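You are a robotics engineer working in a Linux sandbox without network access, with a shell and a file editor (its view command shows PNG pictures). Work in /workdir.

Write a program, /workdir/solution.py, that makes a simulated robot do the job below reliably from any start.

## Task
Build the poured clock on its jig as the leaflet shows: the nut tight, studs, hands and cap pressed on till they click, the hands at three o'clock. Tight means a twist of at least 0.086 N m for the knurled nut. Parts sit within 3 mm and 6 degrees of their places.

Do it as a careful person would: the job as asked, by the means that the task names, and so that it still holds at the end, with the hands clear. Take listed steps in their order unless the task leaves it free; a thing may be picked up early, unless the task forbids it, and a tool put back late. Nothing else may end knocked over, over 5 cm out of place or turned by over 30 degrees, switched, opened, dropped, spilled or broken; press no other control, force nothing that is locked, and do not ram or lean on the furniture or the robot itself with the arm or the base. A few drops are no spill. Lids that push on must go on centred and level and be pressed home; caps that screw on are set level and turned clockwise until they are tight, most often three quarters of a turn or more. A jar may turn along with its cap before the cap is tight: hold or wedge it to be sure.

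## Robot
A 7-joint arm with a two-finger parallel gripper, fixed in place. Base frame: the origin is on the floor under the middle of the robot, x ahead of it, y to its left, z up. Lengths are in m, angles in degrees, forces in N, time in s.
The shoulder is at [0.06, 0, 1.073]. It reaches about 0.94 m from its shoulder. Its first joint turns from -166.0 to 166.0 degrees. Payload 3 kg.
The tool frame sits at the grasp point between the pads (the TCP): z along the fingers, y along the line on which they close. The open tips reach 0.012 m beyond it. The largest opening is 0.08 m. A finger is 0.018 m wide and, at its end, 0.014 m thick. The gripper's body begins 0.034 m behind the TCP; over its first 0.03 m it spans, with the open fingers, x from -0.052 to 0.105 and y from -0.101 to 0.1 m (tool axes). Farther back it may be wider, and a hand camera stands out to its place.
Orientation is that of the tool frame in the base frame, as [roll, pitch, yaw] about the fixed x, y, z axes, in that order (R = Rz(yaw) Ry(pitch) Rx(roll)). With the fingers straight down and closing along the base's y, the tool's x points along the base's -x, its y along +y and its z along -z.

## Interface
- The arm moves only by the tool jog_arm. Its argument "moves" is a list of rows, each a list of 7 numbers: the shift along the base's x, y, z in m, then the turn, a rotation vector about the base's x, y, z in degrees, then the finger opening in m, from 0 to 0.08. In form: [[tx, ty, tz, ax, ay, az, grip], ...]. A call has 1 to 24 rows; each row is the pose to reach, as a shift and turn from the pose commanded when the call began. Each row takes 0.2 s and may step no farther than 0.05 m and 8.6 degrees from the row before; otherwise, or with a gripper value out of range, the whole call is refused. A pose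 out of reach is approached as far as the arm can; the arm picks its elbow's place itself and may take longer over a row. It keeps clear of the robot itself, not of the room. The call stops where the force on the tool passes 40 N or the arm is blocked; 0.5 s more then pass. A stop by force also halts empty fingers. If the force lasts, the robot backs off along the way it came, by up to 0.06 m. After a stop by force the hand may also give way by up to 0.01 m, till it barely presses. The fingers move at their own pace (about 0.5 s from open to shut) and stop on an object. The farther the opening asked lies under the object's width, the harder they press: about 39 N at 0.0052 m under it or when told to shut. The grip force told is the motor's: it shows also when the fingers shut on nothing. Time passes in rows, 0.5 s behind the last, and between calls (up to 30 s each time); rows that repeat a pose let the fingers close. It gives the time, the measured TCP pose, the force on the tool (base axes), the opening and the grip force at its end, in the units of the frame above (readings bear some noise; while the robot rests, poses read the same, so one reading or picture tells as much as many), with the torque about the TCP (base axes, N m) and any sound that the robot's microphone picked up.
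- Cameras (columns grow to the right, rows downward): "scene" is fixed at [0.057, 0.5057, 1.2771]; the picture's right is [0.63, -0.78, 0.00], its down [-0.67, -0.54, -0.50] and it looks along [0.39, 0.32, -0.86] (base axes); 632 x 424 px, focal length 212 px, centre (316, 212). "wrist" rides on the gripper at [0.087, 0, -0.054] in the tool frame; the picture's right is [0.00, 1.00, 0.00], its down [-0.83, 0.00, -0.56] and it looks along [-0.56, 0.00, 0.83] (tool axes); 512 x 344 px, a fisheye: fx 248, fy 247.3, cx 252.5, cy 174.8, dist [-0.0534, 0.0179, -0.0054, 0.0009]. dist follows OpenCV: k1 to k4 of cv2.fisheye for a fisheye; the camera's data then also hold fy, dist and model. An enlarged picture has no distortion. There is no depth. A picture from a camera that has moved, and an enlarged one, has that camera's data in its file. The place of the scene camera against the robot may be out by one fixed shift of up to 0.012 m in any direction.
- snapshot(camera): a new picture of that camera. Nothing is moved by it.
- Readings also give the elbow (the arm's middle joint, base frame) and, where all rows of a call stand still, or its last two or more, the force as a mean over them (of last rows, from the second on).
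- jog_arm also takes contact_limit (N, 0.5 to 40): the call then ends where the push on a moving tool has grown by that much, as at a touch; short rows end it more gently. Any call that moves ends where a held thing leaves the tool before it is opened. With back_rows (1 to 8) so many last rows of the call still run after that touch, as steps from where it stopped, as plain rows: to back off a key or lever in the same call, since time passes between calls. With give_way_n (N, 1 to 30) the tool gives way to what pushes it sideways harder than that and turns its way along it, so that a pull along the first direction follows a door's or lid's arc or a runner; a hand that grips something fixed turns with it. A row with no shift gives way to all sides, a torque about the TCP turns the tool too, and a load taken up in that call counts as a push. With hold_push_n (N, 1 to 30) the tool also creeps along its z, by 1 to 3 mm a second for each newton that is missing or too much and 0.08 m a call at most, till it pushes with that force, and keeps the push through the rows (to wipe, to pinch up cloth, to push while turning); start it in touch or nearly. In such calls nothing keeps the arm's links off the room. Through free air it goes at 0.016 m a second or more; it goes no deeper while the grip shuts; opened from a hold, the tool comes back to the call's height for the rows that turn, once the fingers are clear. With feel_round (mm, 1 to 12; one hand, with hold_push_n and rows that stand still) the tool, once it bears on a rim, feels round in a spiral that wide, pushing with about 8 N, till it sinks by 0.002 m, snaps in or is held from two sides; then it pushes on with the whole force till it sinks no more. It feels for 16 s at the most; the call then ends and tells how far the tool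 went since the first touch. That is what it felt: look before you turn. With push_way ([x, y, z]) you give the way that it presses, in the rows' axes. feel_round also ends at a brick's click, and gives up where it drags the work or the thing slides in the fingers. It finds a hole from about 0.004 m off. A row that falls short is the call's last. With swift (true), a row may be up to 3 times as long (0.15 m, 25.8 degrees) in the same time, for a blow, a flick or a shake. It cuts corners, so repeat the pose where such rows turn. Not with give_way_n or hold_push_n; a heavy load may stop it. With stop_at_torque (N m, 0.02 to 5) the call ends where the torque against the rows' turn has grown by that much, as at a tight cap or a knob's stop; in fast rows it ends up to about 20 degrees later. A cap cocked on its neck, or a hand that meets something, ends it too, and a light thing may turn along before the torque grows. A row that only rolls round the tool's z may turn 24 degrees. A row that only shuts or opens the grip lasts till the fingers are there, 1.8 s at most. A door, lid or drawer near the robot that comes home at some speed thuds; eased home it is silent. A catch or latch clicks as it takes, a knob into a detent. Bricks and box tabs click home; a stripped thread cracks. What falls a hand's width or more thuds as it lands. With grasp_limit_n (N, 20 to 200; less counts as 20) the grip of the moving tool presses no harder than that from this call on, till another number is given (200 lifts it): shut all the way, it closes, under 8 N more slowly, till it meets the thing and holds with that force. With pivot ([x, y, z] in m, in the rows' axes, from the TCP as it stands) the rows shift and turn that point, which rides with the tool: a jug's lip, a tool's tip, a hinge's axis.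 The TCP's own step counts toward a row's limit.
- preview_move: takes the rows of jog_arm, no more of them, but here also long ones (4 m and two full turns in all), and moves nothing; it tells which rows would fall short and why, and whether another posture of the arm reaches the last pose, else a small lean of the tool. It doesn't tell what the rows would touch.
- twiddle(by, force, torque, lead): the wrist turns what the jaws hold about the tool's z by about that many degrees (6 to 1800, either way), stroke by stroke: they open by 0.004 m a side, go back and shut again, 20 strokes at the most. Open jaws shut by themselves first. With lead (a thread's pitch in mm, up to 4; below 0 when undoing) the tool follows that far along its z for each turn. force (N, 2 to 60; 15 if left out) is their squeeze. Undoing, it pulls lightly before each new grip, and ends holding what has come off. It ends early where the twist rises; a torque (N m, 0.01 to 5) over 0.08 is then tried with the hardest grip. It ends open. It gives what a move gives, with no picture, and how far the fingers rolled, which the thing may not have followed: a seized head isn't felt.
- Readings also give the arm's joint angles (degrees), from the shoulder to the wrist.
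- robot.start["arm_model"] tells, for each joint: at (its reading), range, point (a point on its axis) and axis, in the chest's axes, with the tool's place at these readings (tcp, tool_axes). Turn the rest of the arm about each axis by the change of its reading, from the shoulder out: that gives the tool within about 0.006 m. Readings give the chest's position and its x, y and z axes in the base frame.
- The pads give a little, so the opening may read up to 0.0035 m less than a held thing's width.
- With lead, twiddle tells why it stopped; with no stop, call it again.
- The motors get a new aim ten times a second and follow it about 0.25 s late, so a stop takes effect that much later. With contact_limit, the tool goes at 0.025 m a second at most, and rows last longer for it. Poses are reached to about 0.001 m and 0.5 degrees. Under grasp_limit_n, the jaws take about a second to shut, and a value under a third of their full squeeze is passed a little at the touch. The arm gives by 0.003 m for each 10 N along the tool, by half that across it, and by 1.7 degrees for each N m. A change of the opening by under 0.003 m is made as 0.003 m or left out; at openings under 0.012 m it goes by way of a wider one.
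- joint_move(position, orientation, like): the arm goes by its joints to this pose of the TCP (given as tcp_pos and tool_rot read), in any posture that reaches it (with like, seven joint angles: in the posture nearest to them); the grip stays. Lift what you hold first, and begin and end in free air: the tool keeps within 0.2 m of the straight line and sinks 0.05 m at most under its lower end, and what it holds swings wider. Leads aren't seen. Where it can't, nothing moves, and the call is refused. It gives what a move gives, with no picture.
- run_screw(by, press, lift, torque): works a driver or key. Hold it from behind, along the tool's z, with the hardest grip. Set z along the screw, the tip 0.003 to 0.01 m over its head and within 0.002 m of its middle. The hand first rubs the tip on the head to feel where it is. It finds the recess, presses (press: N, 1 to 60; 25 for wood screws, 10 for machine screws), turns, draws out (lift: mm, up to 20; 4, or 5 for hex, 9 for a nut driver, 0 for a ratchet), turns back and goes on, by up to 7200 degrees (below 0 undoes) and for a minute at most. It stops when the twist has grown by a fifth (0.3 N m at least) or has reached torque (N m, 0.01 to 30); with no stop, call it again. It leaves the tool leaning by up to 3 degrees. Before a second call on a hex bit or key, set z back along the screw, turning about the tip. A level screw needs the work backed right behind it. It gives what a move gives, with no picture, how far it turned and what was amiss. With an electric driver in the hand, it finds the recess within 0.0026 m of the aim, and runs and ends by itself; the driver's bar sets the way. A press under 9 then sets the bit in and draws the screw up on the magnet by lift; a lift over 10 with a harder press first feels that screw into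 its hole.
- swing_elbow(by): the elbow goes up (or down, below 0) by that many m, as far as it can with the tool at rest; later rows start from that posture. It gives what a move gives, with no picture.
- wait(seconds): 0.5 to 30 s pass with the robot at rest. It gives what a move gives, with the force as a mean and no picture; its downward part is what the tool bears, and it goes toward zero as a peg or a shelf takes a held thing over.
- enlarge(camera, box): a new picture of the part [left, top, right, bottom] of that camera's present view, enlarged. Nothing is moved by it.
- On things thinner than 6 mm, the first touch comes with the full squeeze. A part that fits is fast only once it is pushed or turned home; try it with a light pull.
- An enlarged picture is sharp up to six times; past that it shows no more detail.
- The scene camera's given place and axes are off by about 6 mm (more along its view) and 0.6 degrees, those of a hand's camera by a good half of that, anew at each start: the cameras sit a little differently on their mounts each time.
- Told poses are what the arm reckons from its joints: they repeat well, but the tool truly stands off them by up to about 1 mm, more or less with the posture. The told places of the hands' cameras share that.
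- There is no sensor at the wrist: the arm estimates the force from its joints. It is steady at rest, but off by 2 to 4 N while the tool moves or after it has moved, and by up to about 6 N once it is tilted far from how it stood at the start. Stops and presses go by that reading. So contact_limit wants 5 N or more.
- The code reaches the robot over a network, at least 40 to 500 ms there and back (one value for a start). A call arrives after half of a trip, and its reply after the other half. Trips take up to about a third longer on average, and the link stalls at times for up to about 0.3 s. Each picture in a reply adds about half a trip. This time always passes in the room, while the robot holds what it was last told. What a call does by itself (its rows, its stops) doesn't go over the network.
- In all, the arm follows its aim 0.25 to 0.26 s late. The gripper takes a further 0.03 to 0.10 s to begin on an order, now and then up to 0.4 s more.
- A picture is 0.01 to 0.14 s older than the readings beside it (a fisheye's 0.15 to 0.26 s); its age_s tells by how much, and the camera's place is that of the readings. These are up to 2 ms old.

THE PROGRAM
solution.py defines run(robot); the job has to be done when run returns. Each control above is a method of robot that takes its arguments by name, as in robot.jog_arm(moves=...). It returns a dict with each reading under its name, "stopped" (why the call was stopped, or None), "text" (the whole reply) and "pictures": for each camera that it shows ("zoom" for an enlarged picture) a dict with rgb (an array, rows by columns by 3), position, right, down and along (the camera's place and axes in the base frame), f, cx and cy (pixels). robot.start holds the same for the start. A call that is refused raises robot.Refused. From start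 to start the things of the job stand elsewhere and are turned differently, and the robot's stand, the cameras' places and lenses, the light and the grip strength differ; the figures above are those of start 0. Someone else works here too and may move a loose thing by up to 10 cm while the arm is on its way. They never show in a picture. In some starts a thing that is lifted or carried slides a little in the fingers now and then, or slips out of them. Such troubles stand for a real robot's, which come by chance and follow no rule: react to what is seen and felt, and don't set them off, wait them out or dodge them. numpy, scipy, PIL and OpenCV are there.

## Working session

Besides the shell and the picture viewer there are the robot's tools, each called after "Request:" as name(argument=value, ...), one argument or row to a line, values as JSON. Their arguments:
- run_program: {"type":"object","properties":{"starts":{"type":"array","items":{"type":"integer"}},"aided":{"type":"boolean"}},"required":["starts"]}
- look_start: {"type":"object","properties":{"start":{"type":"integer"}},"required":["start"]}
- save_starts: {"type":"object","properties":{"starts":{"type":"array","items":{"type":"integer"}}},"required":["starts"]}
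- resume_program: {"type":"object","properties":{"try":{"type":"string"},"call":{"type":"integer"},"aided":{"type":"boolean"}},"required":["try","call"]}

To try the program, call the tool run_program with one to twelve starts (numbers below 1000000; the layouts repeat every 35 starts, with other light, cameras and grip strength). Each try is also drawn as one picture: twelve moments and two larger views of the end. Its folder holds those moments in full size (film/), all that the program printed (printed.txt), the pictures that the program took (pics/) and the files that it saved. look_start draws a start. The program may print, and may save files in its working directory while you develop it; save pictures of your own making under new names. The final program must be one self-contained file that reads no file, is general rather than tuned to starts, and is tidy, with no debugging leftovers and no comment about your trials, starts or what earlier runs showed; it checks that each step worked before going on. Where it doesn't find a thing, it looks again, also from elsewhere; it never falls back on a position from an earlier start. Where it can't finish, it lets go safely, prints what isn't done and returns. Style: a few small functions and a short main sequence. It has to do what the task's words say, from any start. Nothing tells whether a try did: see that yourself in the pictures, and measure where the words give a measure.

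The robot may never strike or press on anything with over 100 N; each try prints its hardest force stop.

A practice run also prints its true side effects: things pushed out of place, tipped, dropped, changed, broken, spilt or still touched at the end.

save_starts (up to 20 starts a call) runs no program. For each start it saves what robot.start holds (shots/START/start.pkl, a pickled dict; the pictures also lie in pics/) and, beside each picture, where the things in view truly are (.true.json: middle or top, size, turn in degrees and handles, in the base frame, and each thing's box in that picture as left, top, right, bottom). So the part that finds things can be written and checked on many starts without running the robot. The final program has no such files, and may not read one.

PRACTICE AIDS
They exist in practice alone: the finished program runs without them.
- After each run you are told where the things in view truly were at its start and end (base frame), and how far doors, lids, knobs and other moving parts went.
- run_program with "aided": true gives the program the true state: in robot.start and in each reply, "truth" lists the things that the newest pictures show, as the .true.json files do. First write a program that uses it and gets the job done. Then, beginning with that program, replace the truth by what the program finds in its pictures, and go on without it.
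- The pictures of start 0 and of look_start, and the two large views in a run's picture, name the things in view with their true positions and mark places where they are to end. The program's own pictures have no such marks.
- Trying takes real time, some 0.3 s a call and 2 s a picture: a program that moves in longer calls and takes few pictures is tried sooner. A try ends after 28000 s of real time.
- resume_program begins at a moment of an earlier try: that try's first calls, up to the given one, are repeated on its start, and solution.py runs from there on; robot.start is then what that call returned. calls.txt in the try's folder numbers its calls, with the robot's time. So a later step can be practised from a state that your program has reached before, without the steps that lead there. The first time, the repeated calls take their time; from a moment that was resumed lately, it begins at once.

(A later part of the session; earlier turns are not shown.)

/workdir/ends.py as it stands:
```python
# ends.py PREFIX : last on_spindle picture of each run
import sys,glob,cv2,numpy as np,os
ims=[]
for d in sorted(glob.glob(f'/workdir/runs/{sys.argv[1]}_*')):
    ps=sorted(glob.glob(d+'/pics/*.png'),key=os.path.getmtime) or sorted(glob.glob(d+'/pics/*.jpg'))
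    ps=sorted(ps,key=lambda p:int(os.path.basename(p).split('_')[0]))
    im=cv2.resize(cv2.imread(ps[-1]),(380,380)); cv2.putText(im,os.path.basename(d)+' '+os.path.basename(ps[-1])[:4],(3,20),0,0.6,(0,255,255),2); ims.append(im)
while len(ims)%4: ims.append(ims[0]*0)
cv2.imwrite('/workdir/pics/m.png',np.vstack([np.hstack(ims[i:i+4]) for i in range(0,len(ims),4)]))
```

Request:
run_program(
  starts=[113,114,115,116,117,118,119,120,121,122,123,124],
)

```text
start 113: the program ran to its end; ended at 1563 s after 718 calls; force stops 0; side effects: none; picture: runs/045_start113/film.png
truly, at the start (base frame, m): clock movement middle [0.473, -0.116, 0.769], turned -158.0 degrees; heart clock face middle [0.725, -0.002, 0.776], turned -110.0 degrees; rubber washer middle [0.225, -0.34, 0.758], turned 48.0 degrees; brass washer middle [0.185, -0.385, 0.758], turned 48.0 degrees; gold hour stud middle [0.419, -0.338, 0.755], turned 47.0 degrees; gold hour stud middle [0.396, -0.362, 0.755], turned 47.0 degrees; gold hour stud middle [0.373, -0.386, 0.755], turned 47.0 degrees; knurled nut middle [0.263, -0.374, 0.761], turned 48.0 degrees; hour hand middle [0.292, -0.415, 0.76], turned -132.0 degrees; minute hand middle [0.293, -0.488, 0.76], turned -132.0 degrees; centre cap middle [0.223, -0.419, 0.763], turned 48.0 degrees; parts board middle [0.268, -0.419, 0.75], turned -132.0 degrees; stud rack middle [0.431, -0.372, 0.747], turned -133.0 degrees
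truly, at the end (base frame, m): heart clock face middle [0.587, -0.234, 0.781], turned -136.0 degrees; gold hour stud middle [0.634, -0.196, 0.786], turned 73.0 degrees; gold hour stud middle [0.549, -0.195, 0.786], turned 13.0 degrees; gold hour stud middle [0.548, -0.279, 0.786], turned 99.0 degrees; gold hour stud middle [0.632, -0.281, 0.786], turned 93.0 degrees; white hour stud middle [0.533, -0.221, 0.786], turned -149.0 degrees; white hour stud middle [0.648, -0.255, 0.786], turned 12.0 degrees; white hour stud middle [0.577, -0.18, 0.786], turned 92.0 degrees; white hour stud middle [0.649, -0.224, 0.786], turned 121.0 degrees; white hour stud middle [0.533, -0.252, 0.786], turned 2.0 degrees; white hour stud middle [0.608, -0.18, 0.786], turned 76.0 degrees; white hour stud middle [0.574, -0.296, 0.786], turned -125.0 degrees; white hour stud middle [0.605, -0.296, 0.786], turned 97.0 degrees; knurled nut middle [0.591, -0.237, 0.79], turned 57.0 degrees; hour hand middle [0.579, -0.249, 0.8], turned -135.0 degrees; minute hand middle [0.607, -0.254, 0.807], turned -136.0 degrees
clear_studs: it is no longer where it was
set_stud: the arm did not get where it was sent

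start 114: the program ran to its end; ended at 1454 s after 671 calls; force stops 0; side effects: none; picture: runs/045_start114/film.png
truly, at the start (base frame, m): clock movement middle [0.147, 0.443, 0.769], turned 146.0 degrees; heart clock face middle [0.112, 0.683, 0.776], turned -43.0 degrees; rubber washer middle [0.435, 0.231, 0.758], turned 136.0 degrees; brass washer middle [0.478, 0.189, 0.758], turned 136.0 degrees; gold hour stud middle [0.399, 0.493, 0.748], turned -77.0 degrees; gold hour stud middle [0.304, 0.361, 0.755], turned 100.0 degrees; gold hour stud middle [0.309, 0.328, 0.755], turned 100.0 degrees; gold hour stud middle [0.315, 0.296, 0.755], turned 100.0 degrees; white hour stud middle [0.436, 0.518, 0.748], turned -143.0 degrees; white hour stud middle [0.45, 0.552, 0.748], turned -102.0 degrees; white hour stud middle [0.44, 0.428, 0.748], turned 67.0 degrees; white hour stud middle [0.444, 0.591, 0.748], turned 131.0 degrees; white hour stud middle [0.369, 0.372, 0.755], turned 100.0 degrees; white hour stud middle [0.375, 0.339, 0.755], turned 100.0 degrees; knurled nut middle [0.469, 0.267, 0.761], turned 136.0 degrees; hour hand middle [0.512, 0.295, 0.76], turned -44.0 degrees
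truly, at the end (base frame, m): heart clock face middle [0.269, 0.551, 0.781], turned -47.0 degrees; gold hour stud middle [0.229, 0.514, 0.786], turned -60.0 degrees; gold hour stud middle [0.317, 0.597, 0.786], turned 83.0 degrees; gold hour stud middle [0.314, 0.512, 0.786], turned 84.0 degrees; gold hour stud middle [0.232, 0.599, 0.786], turned 136.0 degrees; white hour stud middle [0.215, 0.572, 0.786], turned -143.0 degrees; white hour stud middle [0.259, 0.614, 0.786], turned -86.0 degrees; white hour stud middle [0.287, 0.497, 0.786], turned -125.0 degrees; white hour stud middle [0.256, 0.498, 0.786], turned 32.0 degrees; white hour stud middle [0.29, 0.613, 0.786], turned -141.0 degrees; white hour stud middle [0.331, 0.569, 0.786], turned 114.0 degrees; white hour stud middle [0.331, 0.538, 0.786], turned 100.0 degrees; white hour stud middle [0.215, 0.541, 0.786], turned 90.0 degrees; knurled nut middle [0.272, 0.556, 0.79], turned 127.0 degrees; hour hand middle [0.284, 0.544, 0.8], turned -47.0 degrees; minute hand middle [0.29, 0.571, 0.807], turned -49.0 degrees
seat_movement: it is not down in the nest
seat_movement: it is not down in the nest
seat_movement: it is not down in the nest

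start 115: the program ran to its end; ended at 1342 s after 659 calls; force stops 0; side effects: none; picture: runs/045_start115/film.png
truly, at the start (base frame, m): clock movement middle [0.569, 0.15, 0.769], turned 74.0 degrees; heart clock face middle [0.736, 0.471, 0.776], turned -115.0 degrees; rubber washer middle [0.579, -0.118, 0.758], turned 83.0 degrees; brass washer middle [0.572, -0.178, 0.758], turned 83.0 degrees; gold hour stud middle [0.703, 0.038, 0.755], turned 91.0 degrees; gold hour stud middle [0.704, -0.028, 0.755], turned 91.0 degrees; gold hour stud middle [0.705, -0.061, 0.755], turned 91.0 degrees; knurled nut middle [0.629, -0.124, 0.761], turned 83.0 degrees; hour hand middle [0.677, -0.141, 0.76], turned -97.0 degrees; minute hand middle [0.719, -0.2, 0.76], turned -97.0 degrees; centre cap middle [0.622, -0.184, 0.763], turned 83.0 degrees; parts board middle [0.659, -0.158, 0.75], turned -97.0 degrees
truly, at the end (base frame, m): heart clock face middle [0.729, 0.199, 0.781], turned -90.0 degrees; gold hour stud middle [0.675, 0.2, 0.786], turned 46.0 degrees; gold hour stud middle [0.735, 0.259, 0.786], turned -93.0 degrees; gold hour stud middle [0.734, 0.139, 0.786], turned 141.0 degrees; gold hour stud middle [0.795, 0.199, 0.786], turned 139.0 degrees; white hour stud middle [0.787, 0.229, 0.786], turned -117.0 degrees; white hour stud middle [0.786, 0.169, 0.786], turned 122.0 degrees; white hour stud middle [0.704, 0.148, 0.786], turned 17.0 degrees; white hour stud middle [0.683, 0.17, 0.786], turned -108.0 degrees; white hour stud middle [0.764, 0.147, 0.786], turned 91.0 degrees; white hour stud middle [0.765, 0.251, 0.786], turned 125.0 degrees; white hour stud middle [0.683, 0.23, 0.786], turned 31.0 degrees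; white hour stud middle [0.705, 0.252, 0.786], turned -25.0 degrees; knurled nut middle [0.735, 0.2, 0.79], turned 94.0 degrees; hour hand middle [0.734, 0.183, 0.8], turned -90.0 degrees; minute hand middle [0.758, 0.2, 0.807], turned -89.0 degrees

start 116: the program ran to its end; ended at 1408 s after 665 calls; force stops 1, the hardest at 40 N; side effects: none; picture: runs/045_start116/film.png
truly, at the start (base frame, m): clock movement middle [0.117, 0.465, 0.769], turned 76.0 degrees; heart clock face middle [0.03, 0.668, 0.776], turned -53.0 degrees; rubber washer middle [0.41, 0.219, 0.758], turned 140.0 degrees; brass washer middle [0.456, 0.18, 0.758], turned 140.0 degrees; gold hour stud middle [0.23, 0.375, 0.748], turned -88.0 degrees; gold hour stud middle [0.393, 0.416, 0.755], turned 135.0 degrees; gold hour stud middle [0.416, 0.393, 0.755], turned 135.0 degrees; gold hour stud middle [0.439, 0.369, 0.755], turned 135.0 degrees; white hour stud middle [0.412, 0.578, 0.748], turned -140.0 degrees; white hour stud middle [0.416, 0.439, 0.755], turned 135.0 degrees; white hour stud middle [0.435, 0.528, 0.748], turned 91.0 degrees; white hour stud middle [0.573, 0.401, 0.748], turned 112.0 degrees; white hour stud middle [0.505, 0.505, 0.748], turned -152.0 degrees; white hour stud middle [0.399, 0.543, 0.748], turned 25.0 degrees; white hour stud middle [0.552, 0.462, 0.748], turned 45.0 degrees; white hour stud middle [0.486, 0.416, 0.755], turned 135.0 degrees
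truly, at the end (base frame, m): heart clock face middle [0.268, 0.551, 0.781], turned -46.0 degrees; brass washer middle [0.272, 0.554, 0.786], turned 168.0 degrees; gold hour stud middle [0.315, 0.597, 0.786], turned -70.0 degrees; gold hour stud middle [0.229, 0.513, 0.786], turned 91.0 degrees; gold hour stud middle [0.23, 0.598, 0.786], turned 164.0 degrees; gold hour stud middle [0.314, 0.512, 0.786], turned -178.0 degrees; white hour stud middle [0.33, 0.539, 0.786], turned -107.0 degrees; white hour stud middle [0.214, 0.571, 0.786], turned 165.0 degrees; white hour stud middle [0.287, 0.497, 0.786], turned 93.0 degrees; white hour stud middle [0.33, 0.57, 0.786], turned 177.0 degrees; white hour stud middle [0.214, 0.54, 0.786], turned -107.0 degrees; white hour stud middle [0.288, 0.613, 0.786], turned 122.0 degrees; white hour stud middle [0.256, 0.497, 0.786], turned 31.0 degrees; white hour stud middle [0.257, 0.613, 0.786], turned 165.0 degrees; knurled nut middle [0.272, 0.555, 0.79], turned 164.0 degrees; hour hand middle [0.284, 0.543, 0.8], turned -44.0 degrees
clear_studs: it slipped out of the fingers

start 117: the program ran to its end; ended at 1601 s after 789 calls; force stops 2, the hardest at 40 N; side effects: none; picture: runs/045_start117/film.png
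truly, at the start (base frame, m): clock movement middle [-0.002, 0.697, 0.769], turned 64.0 degrees; heart clock face middle [0.146, 0.796, 0.776], turned -47.0 degrees; rubber washer middle [0.382, 0.247, 0.758], turned 138.0 degrees; knurled nut middle [0.415, 0.285, 0.761], turned 138.0 degrees; hour hand middle [0.457, 0.314, 0.76], turned -42.0 degrees; minute hand middle [0.53, 0.314, 0.76], turned -42.0 degrees
truly, at the end (base frame, m): heart clock face middle [0.268, 0.622, 0.781], turned -46.0 degrees; gold hour stud middle [0.23, 0.67, 0.786], turned 135.0 degrees; gold hour stud middle [0.315, 0.668, 0.786], turned 97.0 degrees; gold hour stud middle [0.314, 0.584, 0.786], turned 97.0 degrees; gold hour stud middle [0.229, 0.585, 0.786], turned 146.0 degrees; white hour stud middle [0.288, 0.684, 0.786], turned 51.0 degrees; white hour stud middle [0.33, 0.61, 0.786], turned 11.0 degrees; white hour stud middle [0.214, 0.643, 0.786], turned -154.0 degrees; white hour stud middle [0.214, 0.612, 0.786], turned -15.0 degrees; white hour stud middle [0.256, 0.569, 0.786], turned -121.0 degrees; white hour stud middle [0.287, 0.568, 0.786], turned 141.0 degrees; white hour stud middle [0.257, 0.685, 0.786], turned -14.0 degrees; white hour stud middle [0.33, 0.641, 0.786], turned 176.0 degrees; knurled nut middle [0.272, 0.626, 0.79], turned 152.0 degrees; hour hand middle [0.284, 0.614, 0.8], turned -45.0 degrees; minute hand middle [0.289, 0.642, 0.807], turned -46.0 degrees
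set_stud: it slipped out of the fingers

start 118: the program ran to its end; ended at 1763 s after 784 calls; force stops 1, the hardest at 40 N; side effects: none; picture: runs/045_start118/film.png
truly, at the start (base frame, m): clock movement middle [0.104, 0.485, 0.769], turned -84.0 degrees; heart clock face middle [0.028, 0.738, 0.776], turned -83.0 degrees; rubber washer middle [0.344, 0.264, 0.758], turned 132.0 degrees; brass washer middle [0.384, 0.22, 0.758], turned 132.0 degrees; gold hour stud middle [0.275, 0.489, 0.748], turned -92.0 degrees; gold hour stud middle [0.267, 0.377, 0.748], turned -164.0 degrees; gold hour stud middle [0.333, 0.416, 0.748], turned -4.0 degrees; gold hour stud middle [0.404, 0.405, 0.755], turned 135.0 degrees; knurled nut middle [0.381, 0.298, 0.761], turned 132.0 degrees; hour hand middle [0.426, 0.323, 0.76], turned -48.0 degrees; minute hand middle [0.498, 0.316, 0.76], turned -48.0 degrees
truly, at the end (base frame, m): heart clock face middle [0.233, 0.587, 0.781], turned -47.0 degrees; gold hour stud middle [0.194, 0.55, 0.786], turned 161.0 degrees; gold hour stud middle [0.281, 0.633, 0.786], turned -149.0 degrees; gold hour stud middle [0.279, 0.548, 0.786], turned 8.0 degrees; gold hour stud middle [0.197, 0.635, 0.786], turned 106.0 degrees; white hour stud middle [0.295, 0.574, 0.786], turned 151.0 degrees; white hour stud middle [0.251, 0.533, 0.786], turned 90.0 degrees; white hour stud middle [0.179, 0.578, 0.786], turned -175.0 degrees; white hour stud middle [0.22, 0.534, 0.786], turned 89.0 degrees; white hour stud middle [0.296, 0.605, 0.786], turned 34.0 degrees; white hour stud middle [0.224, 0.65, 0.786], turned -134.0 degrees; white hour stud middle [0.18, 0.609, 0.786], turned 81.0 degrees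; white hour stud middle [0.255, 0.649, 0.786], turned -113.0 degrees; knurled nut middle [0.237, 0.591, 0.79], turned 155.0 degrees; hour hand middle [0.247, 0.578, 0.8], turned -52.0 degrees; minute hand middle [0.254, 0.607, 0.807], turned -48.0 degrees
clear_studs: it is no longer where it was
set_stud: it slipped out of the fingers

start 119: the program ran to its end; ended at 1379 s after 647 calls; force stops 1, the hardest at 40 N; side effects: none; picture: runs/045_start119/film.png
truly, at the start (base frame, m): clock movement middle [0.118, 0.392, 0.769], turned 76.0 degrees; heart clock face middle [0.072, 0.693, 0.776], turned -45.0 degrees; rubber washer middle [0.473, 0.228, 0.758], turned 136.0 degrees; brass washer middle [0.516, 0.186, 0.758], turned 136.0 degrees; gold hour stud middle [0.362, 0.355, 0.755], turned 136.0 degrees; gold hour stud middle [0.416, 0.521, 0.748], turned 50.0 degrees; gold hour stud middle [0.41, 0.309, 0.755], turned 136.0 degrees; gold hour stud middle [0.434, 0.286, 0.755], turned 136.0 degrees; white hour stud middle [0.385, 0.378, 0.755], turned 136.0 degrees; white hour stud middle [0.462, 0.438, 0.748], turned 56.0 degrees; white hour stud middle [0.433, 0.333, 0.755], turned 136.0 degrees; white hour stud middle [0.457, 0.31, 0.755], turned 136.0 degrees; white hour stud middle [0.435, 0.492, 0.748], turned 160.0 degrees; white hour stud middle [0.504, 0.402, 0.748], turned -7.0 degrees; white hour stud middle [0.558, 0.383, 0.748], turned -149.0 degrees; white hour stud middle [0.53, 0.369, 0.748], turned -135.0 degrees
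truly, at the end (base frame, m): heart clock face middle [0.268, 0.481, 0.781], turned -46.0 degrees; gold hour stud middle [0.231, 0.529, 0.786], turned 89.0 degrees; gold hour stud middle [0.229, 0.444, 0.786], turned 19.0 degrees; gold hour stud middle [0.314, 0.442, 0.786], turned -174.0 degrees; gold hour stud middle [0.316, 0.526, 0.786], turned 179.0 degrees; white hour stud middle [0.215, 0.502, 0.786], turned 159.0 degrees; white hour stud middle [0.258, 0.543, 0.786], turned 91.0 degrees; white hour stud middle [0.255, 0.428, 0.786], turned 149.0 degrees; white hour stud middle [0.214, 0.471, 0.786], turned 158.0 degrees; white hour stud middle [0.289, 0.543, 0.786], turned 131.0 degrees; white hour stud middle [0.33, 0.468, 0.786], turned -7.0 degrees; white hour stud middle [0.286, 0.427, 0.786], turned 149.0 degrees; white hour stud middle [0.331, 0.499, 0.786], turned -76.0 degrees; knurled nut middle [0.272, 0.485, 0.79], turned 145.0 degrees; hour hand middle [0.284, 0.473, 0.8], turned -47.0 degrees; minute hand middle [0.289, 0.501, 0.807], turned -47.0 degrees
seat_movement: it is no longer where it was

start 120: the program ran to its end; ended at 1319 s after 571 calls; force stops 0; side effects: none; picture: runs/045_start120/film.png
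truly, at the start (base frame, m): clock movement middle [0.167, 0.394, 0.769], turned -14.0 degrees; heart clock face middle [-0.035, 0.745, 0.776], turned -44.0 degrees; rubber washer middle [0.309, 0.246, 0.758], turned 140.0 degrees; brass washer middle [0.355, 0.207, 0.758], turned 140.0 degrees; gold hour stud middle [0.263, 0.475, 0.755], turned 135.0 degrees; gold hour stud middle [0.27, 0.4, 0.748], turned -66.0 degrees; gold hour stud middle [0.269, 0.338, 0.748], turned 81.0 degrees; gold hour stud middle [0.333, 0.405, 0.755], turned 135.0 degrees; white hour stud middle [0.287, 0.498, 0.755], turned 135.0 degrees; white hour stud middle [0.378, 0.515, 0.748], turned -8.0 degrees; white hour stud middle [0.333, 0.451, 0.755], turned 135.0 degrees; white hour stud middle [0.357, 0.428, 0.755], turned 135.0 degrees; white hour stud middle [0.329, 0.597, 0.748], turned -17.0 degrees; white hour stud middle [0.421, 0.493, 0.748], turned -91.0 degrees; white hour stud middle [0.357, 0.475, 0.755], turned 135.0 degrees; white hour stud middle [0.365, 0.552, 0.748], turned 102.0 degrees
truly, at the end (base frame, m): heart clock face middle [0.162, 0.586, 0.781], turned -45.0 degrees; gold hour stud middle [0.124, 0.548, 0.786], turned 166.0 degrees; gold hour stud middle [0.209, 0.632, 0.786], turned -65.0 degrees; gold hour stud middle [0.208, 0.547, 0.786], turned 83.0 degrees; gold hour stud middle [0.124, 0.632, 0.786], turned 180.0 degrees; white hour stud middle [0.224, 0.574, 0.786], turned 149.0 degrees; white hour stud middle [0.182, 0.532, 0.786], turned -8.0 degrees; white hour stud middle [0.224, 0.605, 0.786], turned 121.0 degrees; white hour stud middle [0.108, 0.606, 0.786], turned -180.0 degrees; white hour stud middle [0.182, 0.648, 0.786], turned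 58.0 degrees; white hour stud middle [0.15, 0.532, 0.786], turned 55.0 degrees; white hour stud middle [0.108, 0.575, 0.786], turned 166.0 degrees; white hour stud middle [0.151, 0.648, 0.786], turned 114.0 degrees; knurled nut middle [0.166, 0.59, 0.79], turned 167.0 degrees; hour hand middle [0.178, 0.578, 0.8], turned -45.0 degrees; minute hand middle [0.183, 0.606, 0.807], turned -46.0 degrees

start 121: the program ran to its end; ended at 1457 s after 665 calls; force stops 2, the hardest at 40 N; side effects: none; picture: runs/045_start121/film.png
truly, at the start (base frame, m): clock movement middle [0.428, 0.531, 0.769], turned -51.0 degrees; heart clock face middle [0.598, 0.519, 0.776], turned -88.0 degrees; rubber washer middle [0.419, -0.063, 0.758], turned 89.0 degrees; brass washer middle [0.418, -0.123, 0.758], turned 89.0 degrees; gold hour stud middle [0.447, 0.093, 0.755], turned 89.0 degrees; gold hour stud middle [0.447, 0.06, 0.755], turned 89.0 degrees; gold hour stud middle [0.446, 0.027, 0.755], turned 89.0 degrees; gold hour stud middle [0.446, -0.006, 0.755], turned 89.0 degrees; white hour stud middle [0.479, 0.027, 0.755], turned 89.0 degrees; white hour stud middle [0.698, -0.062, 0.748], turned 33.0 degrees; knurled nut middle [0.469, -0.064, 0.761], turned 89.0 degrees; hour hand middle [0.519, -0.076, 0.76], turned -91.0 degrees; minute hand middle [0.567, -0.13, 0.76], turned -91.0 degrees; centre cap middle [0.468, -0.124, 0.763], turned 89.0 degrees
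truly, at the end (base frame, m): heart clock face middle [0.579, 0.25, 0.781], turned -91.0 degrees; gold hour stud middle [0.525, 0.251, 0.786], turned 92.0 degrees; gold hour stud middle [0.645, 0.249, 0.786], turned 55.0 degrees; gold hour stud middle [0.584, 0.19, 0.786], turned 43.0 degrees; gold hour stud middle [0.586, 0.31, 0.786], turned 118.0 degrees; white hour stud middle [0.614, 0.197, 0.786], turned 83.0 degrees; white hour stud middle [0.638, 0.279, 0.786], turned 17.0 degrees; white hour stud middle [0.616, 0.301, 0.786], turned -132.0 degrees; white hour stud middle [0.637, 0.219, 0.786], turned 44.0 degrees; white hour stud middle [0.534, 0.281, 0.786], turned 42.0 degrees; white hour stud middle [0.533, 0.221, 0.786], turned 36.0 degrees; white hour stud middle [0.556, 0.302, 0.786], turned 148.0 degrees; white hour stud middle [0.554, 0.198, 0.786], turned 75.0 degrees; knurled nut middle [0.585, 0.25, 0.79], turned 93.0 degrees; hour hand middle [0.584, 0.233, 0.8], turned -93.0 degrees; minute hand middle [0.608, 0.25, 0.807], turned -91.0 degrees

start 122: the program ran to its end; ended at 1720 s after 724 calls; force stops 0; side effects: none; picture: runs/045_start122/film.png
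truly, at the start (base frame, m): clock movement middle [0.168, 0.56, 0.769], turned -135.0 degrees; heart clock face middle [0.078, 0.813, 0.776], turned -58.0 degrees; rubber washer middle [0.373, 0.331, 0.758], turned 130.0 degrees; brass washer middle [0.412, 0.285, 0.758], turned 130.0 degrees; gold hour stud middle [0.297, 0.571, 0.748], turned 83.0 degrees; gold hour stud middle [0.356, 0.612, 0.747], turned 45.0 degrees; gold hour stud middle [0.325, 0.465, 0.748], turned -166.0 degrees; gold hour stud middle [0.439, 0.511, 0.755], turned 135.0 degrees; white hour stud middle [0.375, 0.758, 0.748], turned -110.0 degrees; white hour stud middle [0.416, 0.581, 0.755], turned 135.0 degrees; white hour stud middle [0.439, 0.558, 0.755], turned 135.0 degrees; white hour stud middle [0.529, 0.594, 0.748], turned -125.0 degrees; white hour stud middle [0.46, 0.705, 0.748], turned 41.0 degrees; white hour stud middle [0.403, 0.675, 0.748], turned 130.0 degrees; white hour stud middle [0.463, 0.581, 0.755], turned 135.0 degrees; white hour stud middle [0.483, 0.661, 0.748], turned 34.0 degrees
truly, at the end (base frame, m): heart clock face middle [0.268, 0.692, 0.781], turned -46.0 degrees; gold hour stud middle [0.229, 0.655, 0.786], turned -52.0 degrees; gold hour stud middle [0.316, 0.738, 0.786], turned 95.0 degrees; gold hour stud middle [0.231, 0.74, 0.786], turned -166.0 degrees; gold hour stud middle [0.314, 0.653, 0.786], turned 153.0 degrees; white hour stud middle [0.256, 0.639, 0.786], turned 164.0 degrees; white hour stud middle [0.33, 0.679, 0.786], turned 106.0 degrees; white hour stud middle [0.331, 0.71, 0.786], turned 120.0 degrees; white hour stud middle [0.259, 0.755, 0.786], turned -92.0 degrees; white hour stud middle [0.29, 0.754, 0.786], turned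 119.0 degrees; white hour stud middle [0.214, 0.682, 0.786], turned 43.0 degrees; white hour stud middle [0.287, 0.638, 0.786], turned 151.0 degrees; white hour stud middle [0.215, 0.713, 0.786], turned 30.0 degrees; knurled nut middle [0.272, 0.696, 0.79], turned 160.0 degrees; hour hand middle [0.284, 0.685, 0.8], turned -43.0 degrees; minute hand middle [0.289, 0.712, 0.807], turned -46.0 degrees

start 123: the program ran to its end; ended at 1624 s after 694 calls; force stops 0; side effects: none; picture: runs/045_start123/film.png
truly, at the start (base frame, m): clock movement middle [0.435, -0.083, 0.769], turned -34.0 degrees; heart clock face middle [0.663, 0.001, 0.776], turned -160.0 degrees; rubber washer middle [0.316, -0.35, 0.758], turned 38.0 degrees; brass washer middle [0.269, -0.387, 0.758], turned 38.0 degrees; gold hour stud middle [0.461, -0.271, 0.755], turned 48.0 degrees; gold hour stud middle [0.439, -0.296, 0.755], turned 48.0 degrees; gold hour stud middle [0.417, -0.32, 0.755], turned 48.0 degrees; gold hour stud middle [0.395, -0.345, 0.755], turned 48.0 degrees; white hour stud middle [0.544, -0.493, 0.748], turned 72.0 degrees; white hour stud middle [0.566, -0.366, 0.748], turned -18.0 degrees; white hour stud middle [0.54, -0.43, 0.748], turned 10.0 degrees; knurled nut middle [0.347, -0.389, 0.761], turned 38.0 degrees; hour hand middle [0.369, -0.436, 0.76], turned -142.0 degrees; minute hand middle [0.357, -0.507, 0.76], turned -142.0 degrees; centre cap middle [0.3, -0.427, 0.763], turned 38.0 degrees; parts board middle [0.345, -0.435, 0.75], turned -142.0 degrees
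truly, at the end (base frame, m): heart clock face middle [0.586, -0.163, 0.781], turned -136.0 degrees; gold hour stud middle [0.634, -0.126, 0.786], turned 49.0 degrees; gold hour stud middle [0.549, -0.124, 0.786], turned -11.0 degrees; gold hour stud middle [0.547, -0.209, 0.786], turned 24.0 degrees; gold hour stud middle [0.632, -0.211, 0.786], turned 114.0 degrees; white hour stud middle [0.648, -0.184, 0.786], turned 151.0 degrees; white hour stud middle [0.574, -0.225, 0.786], turned 8.0 degrees; white hour stud middle [0.532, -0.182, 0.786], turned 67.0 degrees; white hour stud middle [0.608, -0.11, 0.786], turned 43.0 degrees; white hour stud middle [0.605, -0.226, 0.786], turned 178.0 degrees; white hour stud middle [0.533, -0.15, 0.786], turned 21.0 degrees; white hour stud middle [0.649, -0.153, 0.786], turned -19.0 degrees; white hour stud middle [0.576, -0.109, 0.786], turned 59.0 degrees; knurled nut middle [0.59, -0.167, 0.79], turned 63.0 degrees; hour hand middle [0.578, -0.178, 0.8], turned -136.0 degrees; minute hand middle [0.607, -0.184, 0.807], turned -137.0 degrees

start 124: the program ran to its end; ended at 1424 s after 620 calls; force stops 0; side effects: none; picture: runs/045_start124/film.png
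truly, at the start (base frame, m): clock movement middle [0.186, 0.472, 0.769], turned -71.0 degrees; heart clock face middle [0.026, 0.792, 0.776], turned -28.0 degrees; rubber washer middle [0.44, 0.345, 0.758], turned 130.0 degrees; brass washer middle [0.478, 0.3, 0.758], turned 130.0 degrees; gold hour stud middle [0.345, 0.476, 0.755], turned 148.0 degrees; gold hour stud middle [0.373, 0.458, 0.755], turned 148.0 degrees; gold hour stud middle [0.402, 0.441, 0.755], turned 148.0 degrees; gold hour stud middle [0.43, 0.424, 0.755], turned 148.0 degrees; white hour stud middle [0.363, 0.504, 0.755], turned 148.0 degrees; white hour stud middle [0.391, 0.486, 0.755], turned 148.0 degrees; white hour stud middle [0.458, 0.634, 0.748], turned 11.0 degrees; white hour stud middle [0.446, 0.571, 0.748], turned -110.0 degrees; white hour stud middle [0.41, 0.678, 0.748], turned 21.0 degrees; white hour stud middle [0.496, 0.562, 0.748], turned -20.0 degrees; white hour stud middle [0.464, 0.48, 0.755], turned 148.0 degrees; knurled nut middle [0.478, 0.378, 0.761], turned 130.0 degrees
truly, at the end (base frame, m): heart clock face middle [0.268, 0.621, 0.781], turned -47.0 degrees; gold hour stud middle [0.229, 0.584, 0.786], turned 134.0 degrees; gold hour stud middle [0.314, 0.581, 0.786], turned 175.0 degrees; gold hour stud middle [0.317, 0.666, 0.786], turned 103.0 degrees; gold hour stud middle [0.232, 0.669, 0.786], turned -180.0 degrees; white hour stud middle [0.331, 0.639, 0.786], turned -153.0 degrees; white hour stud middle [0.286, 0.567, 0.786], turned 164.0 degrees; white hour stud middle [0.29, 0.683, 0.786], turned 102.0 degrees; white hour stud middle [0.216, 0.643, 0.786], turned -109.0 degrees; white hour stud middle [0.33, 0.608, 0.786], turned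 53.0 degrees; white hour stud middle [0.214, 0.612, 0.786], turned 20.0 degrees; white hour stud middle [0.259, 0.684, 0.786], turned 14.0 degrees; white hour stud middle [0.255, 0.568, 0.786], turned -78.0 degrees; knurled nut middle [0.272, 0.625, 0.79], turned 154.0 degrees; hour hand middle [0.283, 0.613, 0.8], turned -47.0 degrees; minute hand middle [0.289, 0.641, 0.807], turned -47.0 degrees
set_stud: it is no longer where it was
```

```bash
cd /workdir && python3 ends.py 045 && ls runs/045_start116 && for s in 116 117 118 119 121; do echo == $s; grep -n -i "stop\|force" runs/045_start$s/calls.txt | grep -vi "stop_at" | head -8 | cut -c1-260; done
```

```text
calls.txt
film
film.png
pics
printed.txt
solution.py
== 116
== 117
== 118
== 119
== 121
```

View /workdir/pics/m.png

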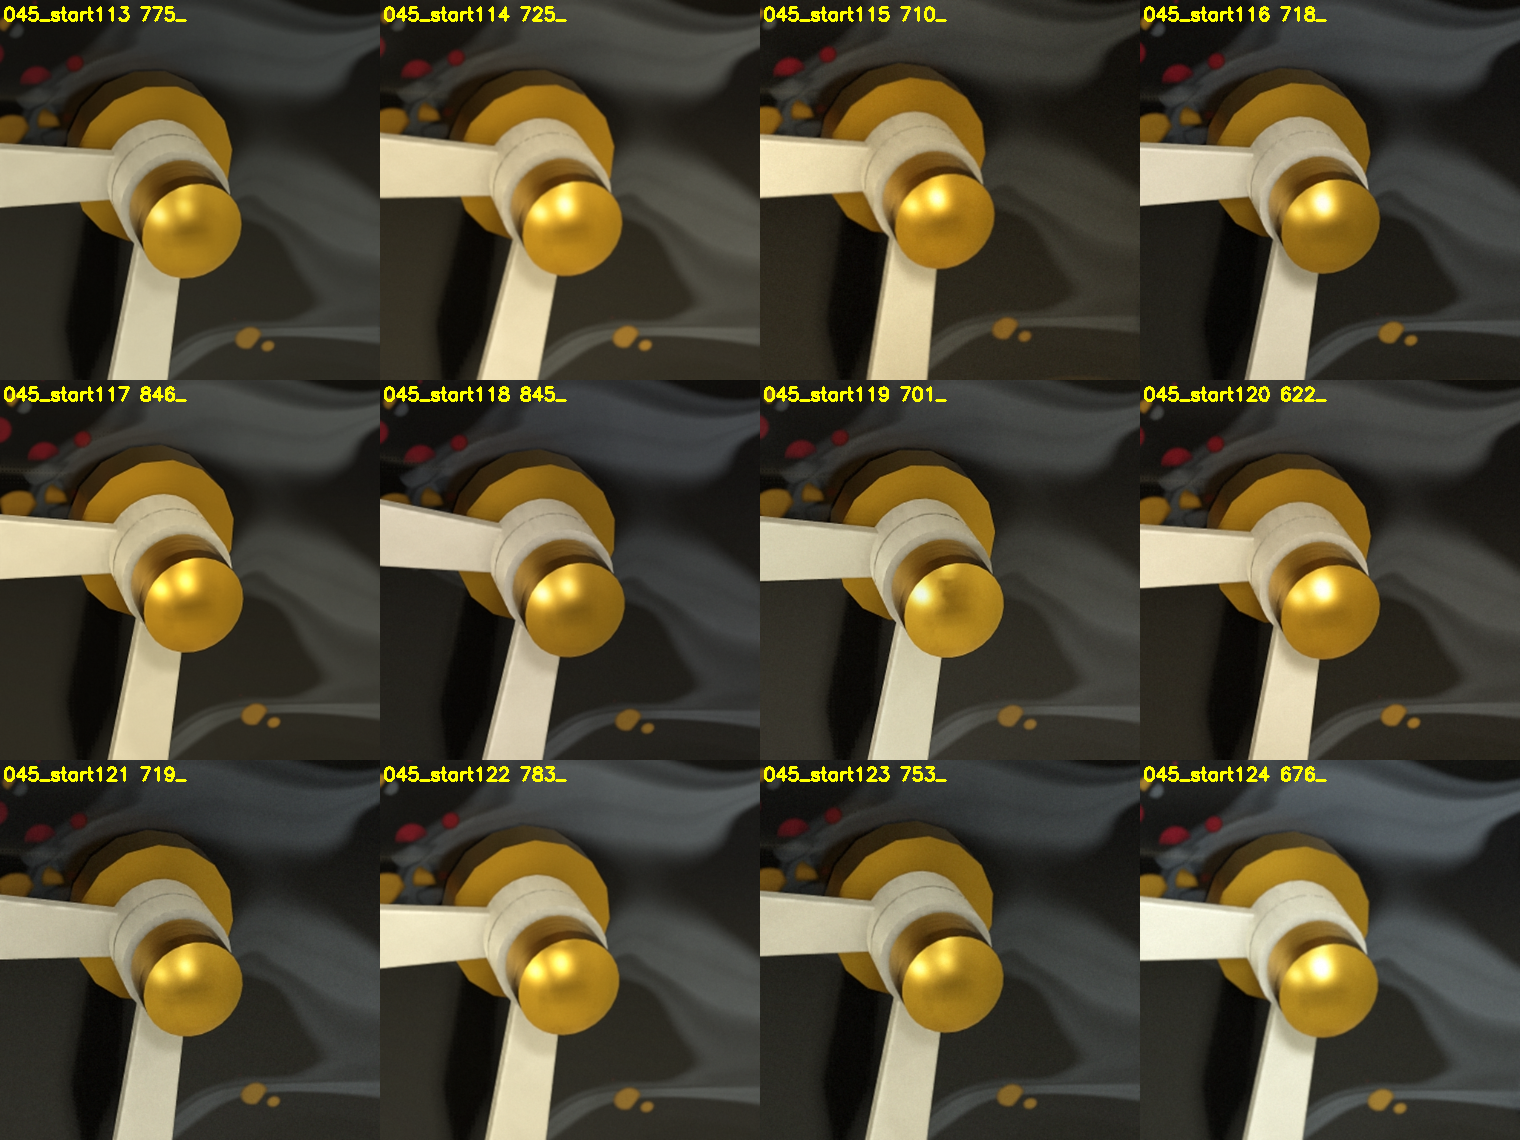

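```bash
cd /workdir && head -5 runs/045_start116/calls.txt | cut -c1-300; wc -l runs/045_start116/calls.txt; cat runs/045_start116/printed.txt; cat src/a_base.py
```

```text
1 0.1 s snapshot
2 2.8 s jog_arm
3 2.9 s enlarge
4 4.8 s jog_arm
5 4.8 s enlarge
665 runs/045_start116/calls.txt
clear_studs: it slipped out of the fingers
"""Builds the poured clock on its jig, step by step as the leaflet shows.

Lengths are in m, angles in degrees and forces in N. The jig's frame has its origin under the
middle of the nest, x toward three o'clock and y toward twelve.
"""
from contextlib import suppress
from itertools import chain, product
from types import SimpleNamespace as Record

import cv2
import numpy as np
from scipy import ndimage
from scipy.optimize import least_squares
from scipy.signal import fftconvolve
from scipy.spatial.transform import Rotation

UP = np.array([0.0, 0.0, 1.0])
SHOULDER = np.array([0.06, 0.0, 1.073])
REACH = 0.705
TIPS = 0.012
TABLE = 0.740
TRAVEL = 0.850


class Trouble(Exception):
    """A step that did not work out."""


# ---------------------------------------------------------------- geometry

def unit(degrees):
    a = np.radians(degrees)
    return np.stack([np.cos(a), np.sin(a), 0 * a], -1)


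def bearing(v):
    return np.degrees(np.arctan2(v[1], v[0]))


def wrap(degrees, period=360):
    return (degrees + period / 2) % period - period / 2


def flat(v):
    return np.linalg.norm(np.asarray(v)[..., :2], axis=-1)


def at_height(point, z):
    return np.array([point[0], point[1], z])


def turned(*rotvec):
    return cv2.Rodrigues(np.radians(rotvec))[0]


def rotvec(axes):
    return Rotation.from_matrix(axes).as_rotvec(degrees=True)


def grid(xs, ys, z, step):
    """Points all over a level rectangle, as rows and columns."""
    x, y = np.meshgrid(*[np.linspace(a, b, round((b - a) / step) + 1) for a, b in (xs, ys)])
    return np.stack([x, y, np.full_like(x, z)], -1)


class Pose:
    """A place and three axes; pose @ x takes points or poses out of its frame, pose + v shifts it."""

    def __init__(self, pos=(0, 0, 0), axes=np.eye(3)):
        self.pos, self.axes = np.array(pos, float), axes
        self.yaw = bearing(axes[:, 0])

    def __matmul__(self, other):
        if isinstance(other, Pose):
            return Pose(self @ other.pos, self.axes @ other.axes)
        return self.pos + np.asarray(other) @ self.axes.T

    def __add__(self, shift):
        return Pose(self.pos + shift, self.axes)

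    def inverse(self):
        return Pose(-self.pos @ self.axes, self.axes.T)

    def nudged(self, change):
        """Shifted along and turned about its own axes."""
        return self @ Pose(change[:3], turned(*change[3:]))

    def apart(self, other):
        """The distance and the angle to another pose."""
        return np.linalg.norm(self.pos - other.pos), np.linalg.norm(rotvec(self.axes.T @ other.axes))

    def tilt(self):
        return np.degrees(np.arccos(min(self.axes[2, 2], 1)))


def level(pos, yaw=0.0):
    return Pose(pos, turned(0, 0, yaw))


def tool_axes(yaw, pitch=0.0, roll=0.0):
    """Fingers down with the camera looking along yaw; pitch raises the camera's side."""
    return turned(0, 0, yaw) @ turned(0, 180 + pitch, 0) @ turned(roll, 0, 0)


# ---------------------------------------------------------------- the arm

def attitude(tool):
    """The tool's lean about x and y, and its yaw."""
    axis = np.cross(tool.axes[:, 2], UP)
    lean = axis / (flat(axis) + 1e-12) * np.degrees(np.arctan2(flat(axis), -tool.axes[2, 2]))
    return np.array([lean[0], lean[1], bearing(turned(*-lean) @ tool.axes[:, 1]) - 90])


def wrist_turn(tool):
    """How far the last joint stands from the middle of its range."""
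    return wrap(attitude(tool)[2] - bearing(tool.pos - SHOULDER) - 45)


def overreach(tool):
    flange = tool @ [0, 0, -0.207] - SHOULDER
    outward = flange - tool.axes[:, 2] * (flange @ tool.axes[:, 2])
    return np.linalg.norm(flange - 0.088 * outward / np.linalg.norm(outward)) - REACH


def within_reach(tool, point):
    """The pose, leant toward the shoulder about a point as far as the arm's length calls for."""
    turn = turned(*2 * unit(bearing(point - SHOULDER) - 90))
    for _ in range(20):
        if overreach(tool) > 0:
            tool = Pose(point + turn @ (tool.pos - point), turn @ tool.axes)
    return tool


def clearances(tool, opening, points):
    """How far the points stay from the fingers, their roots, the body, the camera and the wrist."""
    half = opening / 2
    lows = np.array([[-0.009], [-0.012], [-0.024], [-0.054], [-0.06]])
    highs = np.array([[0.009, half + 0.014, TIPS], [0.012, half + 0.028, -0.008], [0.024, 0.102, -0.035],
                      [0.112, 0.025, -0.042], [0.06, 0.09, -0.1]])
    x, y, z = (tool.inverse() @ points).T
    gaps = [lows - x, x - highs[:, :1], np.abs(y) - highs[:, 1:2], z - highs[:, 2:]]
    return np.max(gaps, axis=0).min(axis=1, initial=1.0)


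def path(start, goal, step, unwind=False):
    """Poses on the straight way; with unwind the tool turns the way that the last joint has room for."""
    first, way = attitude(start), goal.pos - start.pos
    turn = wrap(attitude(goal) - first)
    if unwind:
        swing = wrist_turn(goal) - wrist_turn(start)
        turn[2] = swing + wrap(turn[2] - swing)
    count = int(max(np.linalg.norm(way) / step, np.linalg.norm(turn) / 7.5)) + 1
    states = np.linspace([*start.pos, *first], [*goal.pos, *first + turn], count + 1)[1:]
    return [Pose(state[:3], turned(*state[3:5], 0) @ tool_axes(state[5])) for state in states]


def raised(pose, z):
    return pose + max(z - pose.pos[2], 0) * UP


class Arm:
    """Moves the tool. aim is its commanded pose, pose its measured one; things are clouds of points to avoid."""

    def __init__(self, robot):
        self.robot, self.heard, self.things = robot, '', {}
        self.read(robot.start)
        self.aim, self.grip, self.rests = self.pose, min(self.opening, 0.08), 0

    def read(self, reply):
        self.reply, self.opening = reply, reply['opening']
        self.pose = Pose(reply['tcp_pos'], Rotation.from_euler('xyz', reply['tool_rot'], degrees=True).as_matrix())
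        self.heard += str(reply.get('heard', ''))

    def obstacles(self):
        return np.concatenate([np.zeros((0, 3)), *self.things.values()])

    def is_clear(self, tool, opening=0.08):
        return clearances(tool, opening, self.obstacles()).min() > 0.01

    def follow(self, steps, **options):
        """Runs through (pose, opening) steps; tells whether the last one was reached."""
        for first in range(0, len(steps), 24):
            some = steps[first:first + 24]
            rows = [[*pose.pos - self.aim.pos, *rotvec(pose.axes @ self.aim.axes.T), grip] for pose, grip in some]
            self.read(self.robot.jog_arm(moves=np.array(rows).tolist(), **options))
            self.aim, self.grip = some[-1]
            if self.reply['stopped'] or 'out of reach' in self.reply['text'] or 'hold_push_n' in options:
                self.aim, self.rests = self.pose, 0
                if 'left the tool' in str(self.reply['stopped']):
                    raise Trouble('it slipped out of the fingers')
                return False
        return True

    def move(self, goal, step=0.02, rest=0, **options):
        return self.follow([(pose, self.grip) for pose in path(self.aim, goal, step) + [goal] * rest], **options)

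        self.follow([(self.aim, opening)] * 3)

    def sink(self, goal, limit=7):
        """Goes down to a pose, slowly at the end, and stops at a touch; gives how far over the pose it is then."""
        way = self.aim.pos - goal.pos
        near = goal + way * 0.008 / max(way[2], 0.008)
        poses = path(self.aim, near, 0.005) + path(near, goal, 0.0015)
        self.follow([(pose, self.grip) for pose in poses], contact_limit=limit)
        return self.pose.pos[2] - goal.pos[2]

    def settle(self):
        """Draws the aim toward the pose that is measured in free air, since the two part at each touch."""
        self.rests += 1
        gap = self.aim.inverse() @ self.pose
        self.aim = self.aim.nudged(np.r_[gap.pos, rotvec(gap.axes)] / min(self.rests, 6))

    def rise(self, z=TRAVEL):
        if self.pose.pos[2] < z - 0.005 and self.move(raised(self.aim, z), rest=1):
            self.settle()

    def unwind(self):
        """Rolls the hand to the middle of the last joint's range."""
        roll = np.mean(self.robot.start['arm_model']['range'][6]) - self.reply['joint angles'][6]
        angles = np.linspace(0, roll, int(abs(roll) / 8) + 2)
        self.follow([(self.aim @ level((0, 0, 0), angle), self.grip) for angle in angles])

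    def straighten(self):
        """Brings a twisted arm back to a plain posture; the hand has to be high over the table."""
        if abs(self.reply['joint angles'][2]) > 45:
            like = [bearing(self.pose.pos - SHOULDER), 10, 0, 115, 0, 55, -45 - wrist_turn(self.pose)]
            with suppress(self.robot.Refused):
                position, orientation = self.reply['tcp_pos'], self.reply['tool_rot']
                self.read(self.robot.joint_move(position=position, orientation=orientation, like=like))
                self.aim, self.rests = self.pose, 0

    def go(self, poses, grip):
        if not self.follow([(pose, grip) for pose in poses + poses[-1:]]):
            raise Trouble('the arm did not get where it was sent')
        self.settle()

    def travel(self, goal, grip=None):
        """Takes the empty hand to a pose by way of a height that clears the things on the table."""
        for z in np.arange(TRAVEL, 1.0, 0.015):
            if all(map(self.is_clear, path(raised(self.aim, z), raised(goal, z), 0.045, True))):
                break
        self.rise(z)
        self.go(path(self.aim, raised(goal, z), 0.045, True) + path(raised(goal, z), goal, 0.02), grip or self.grip)
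```

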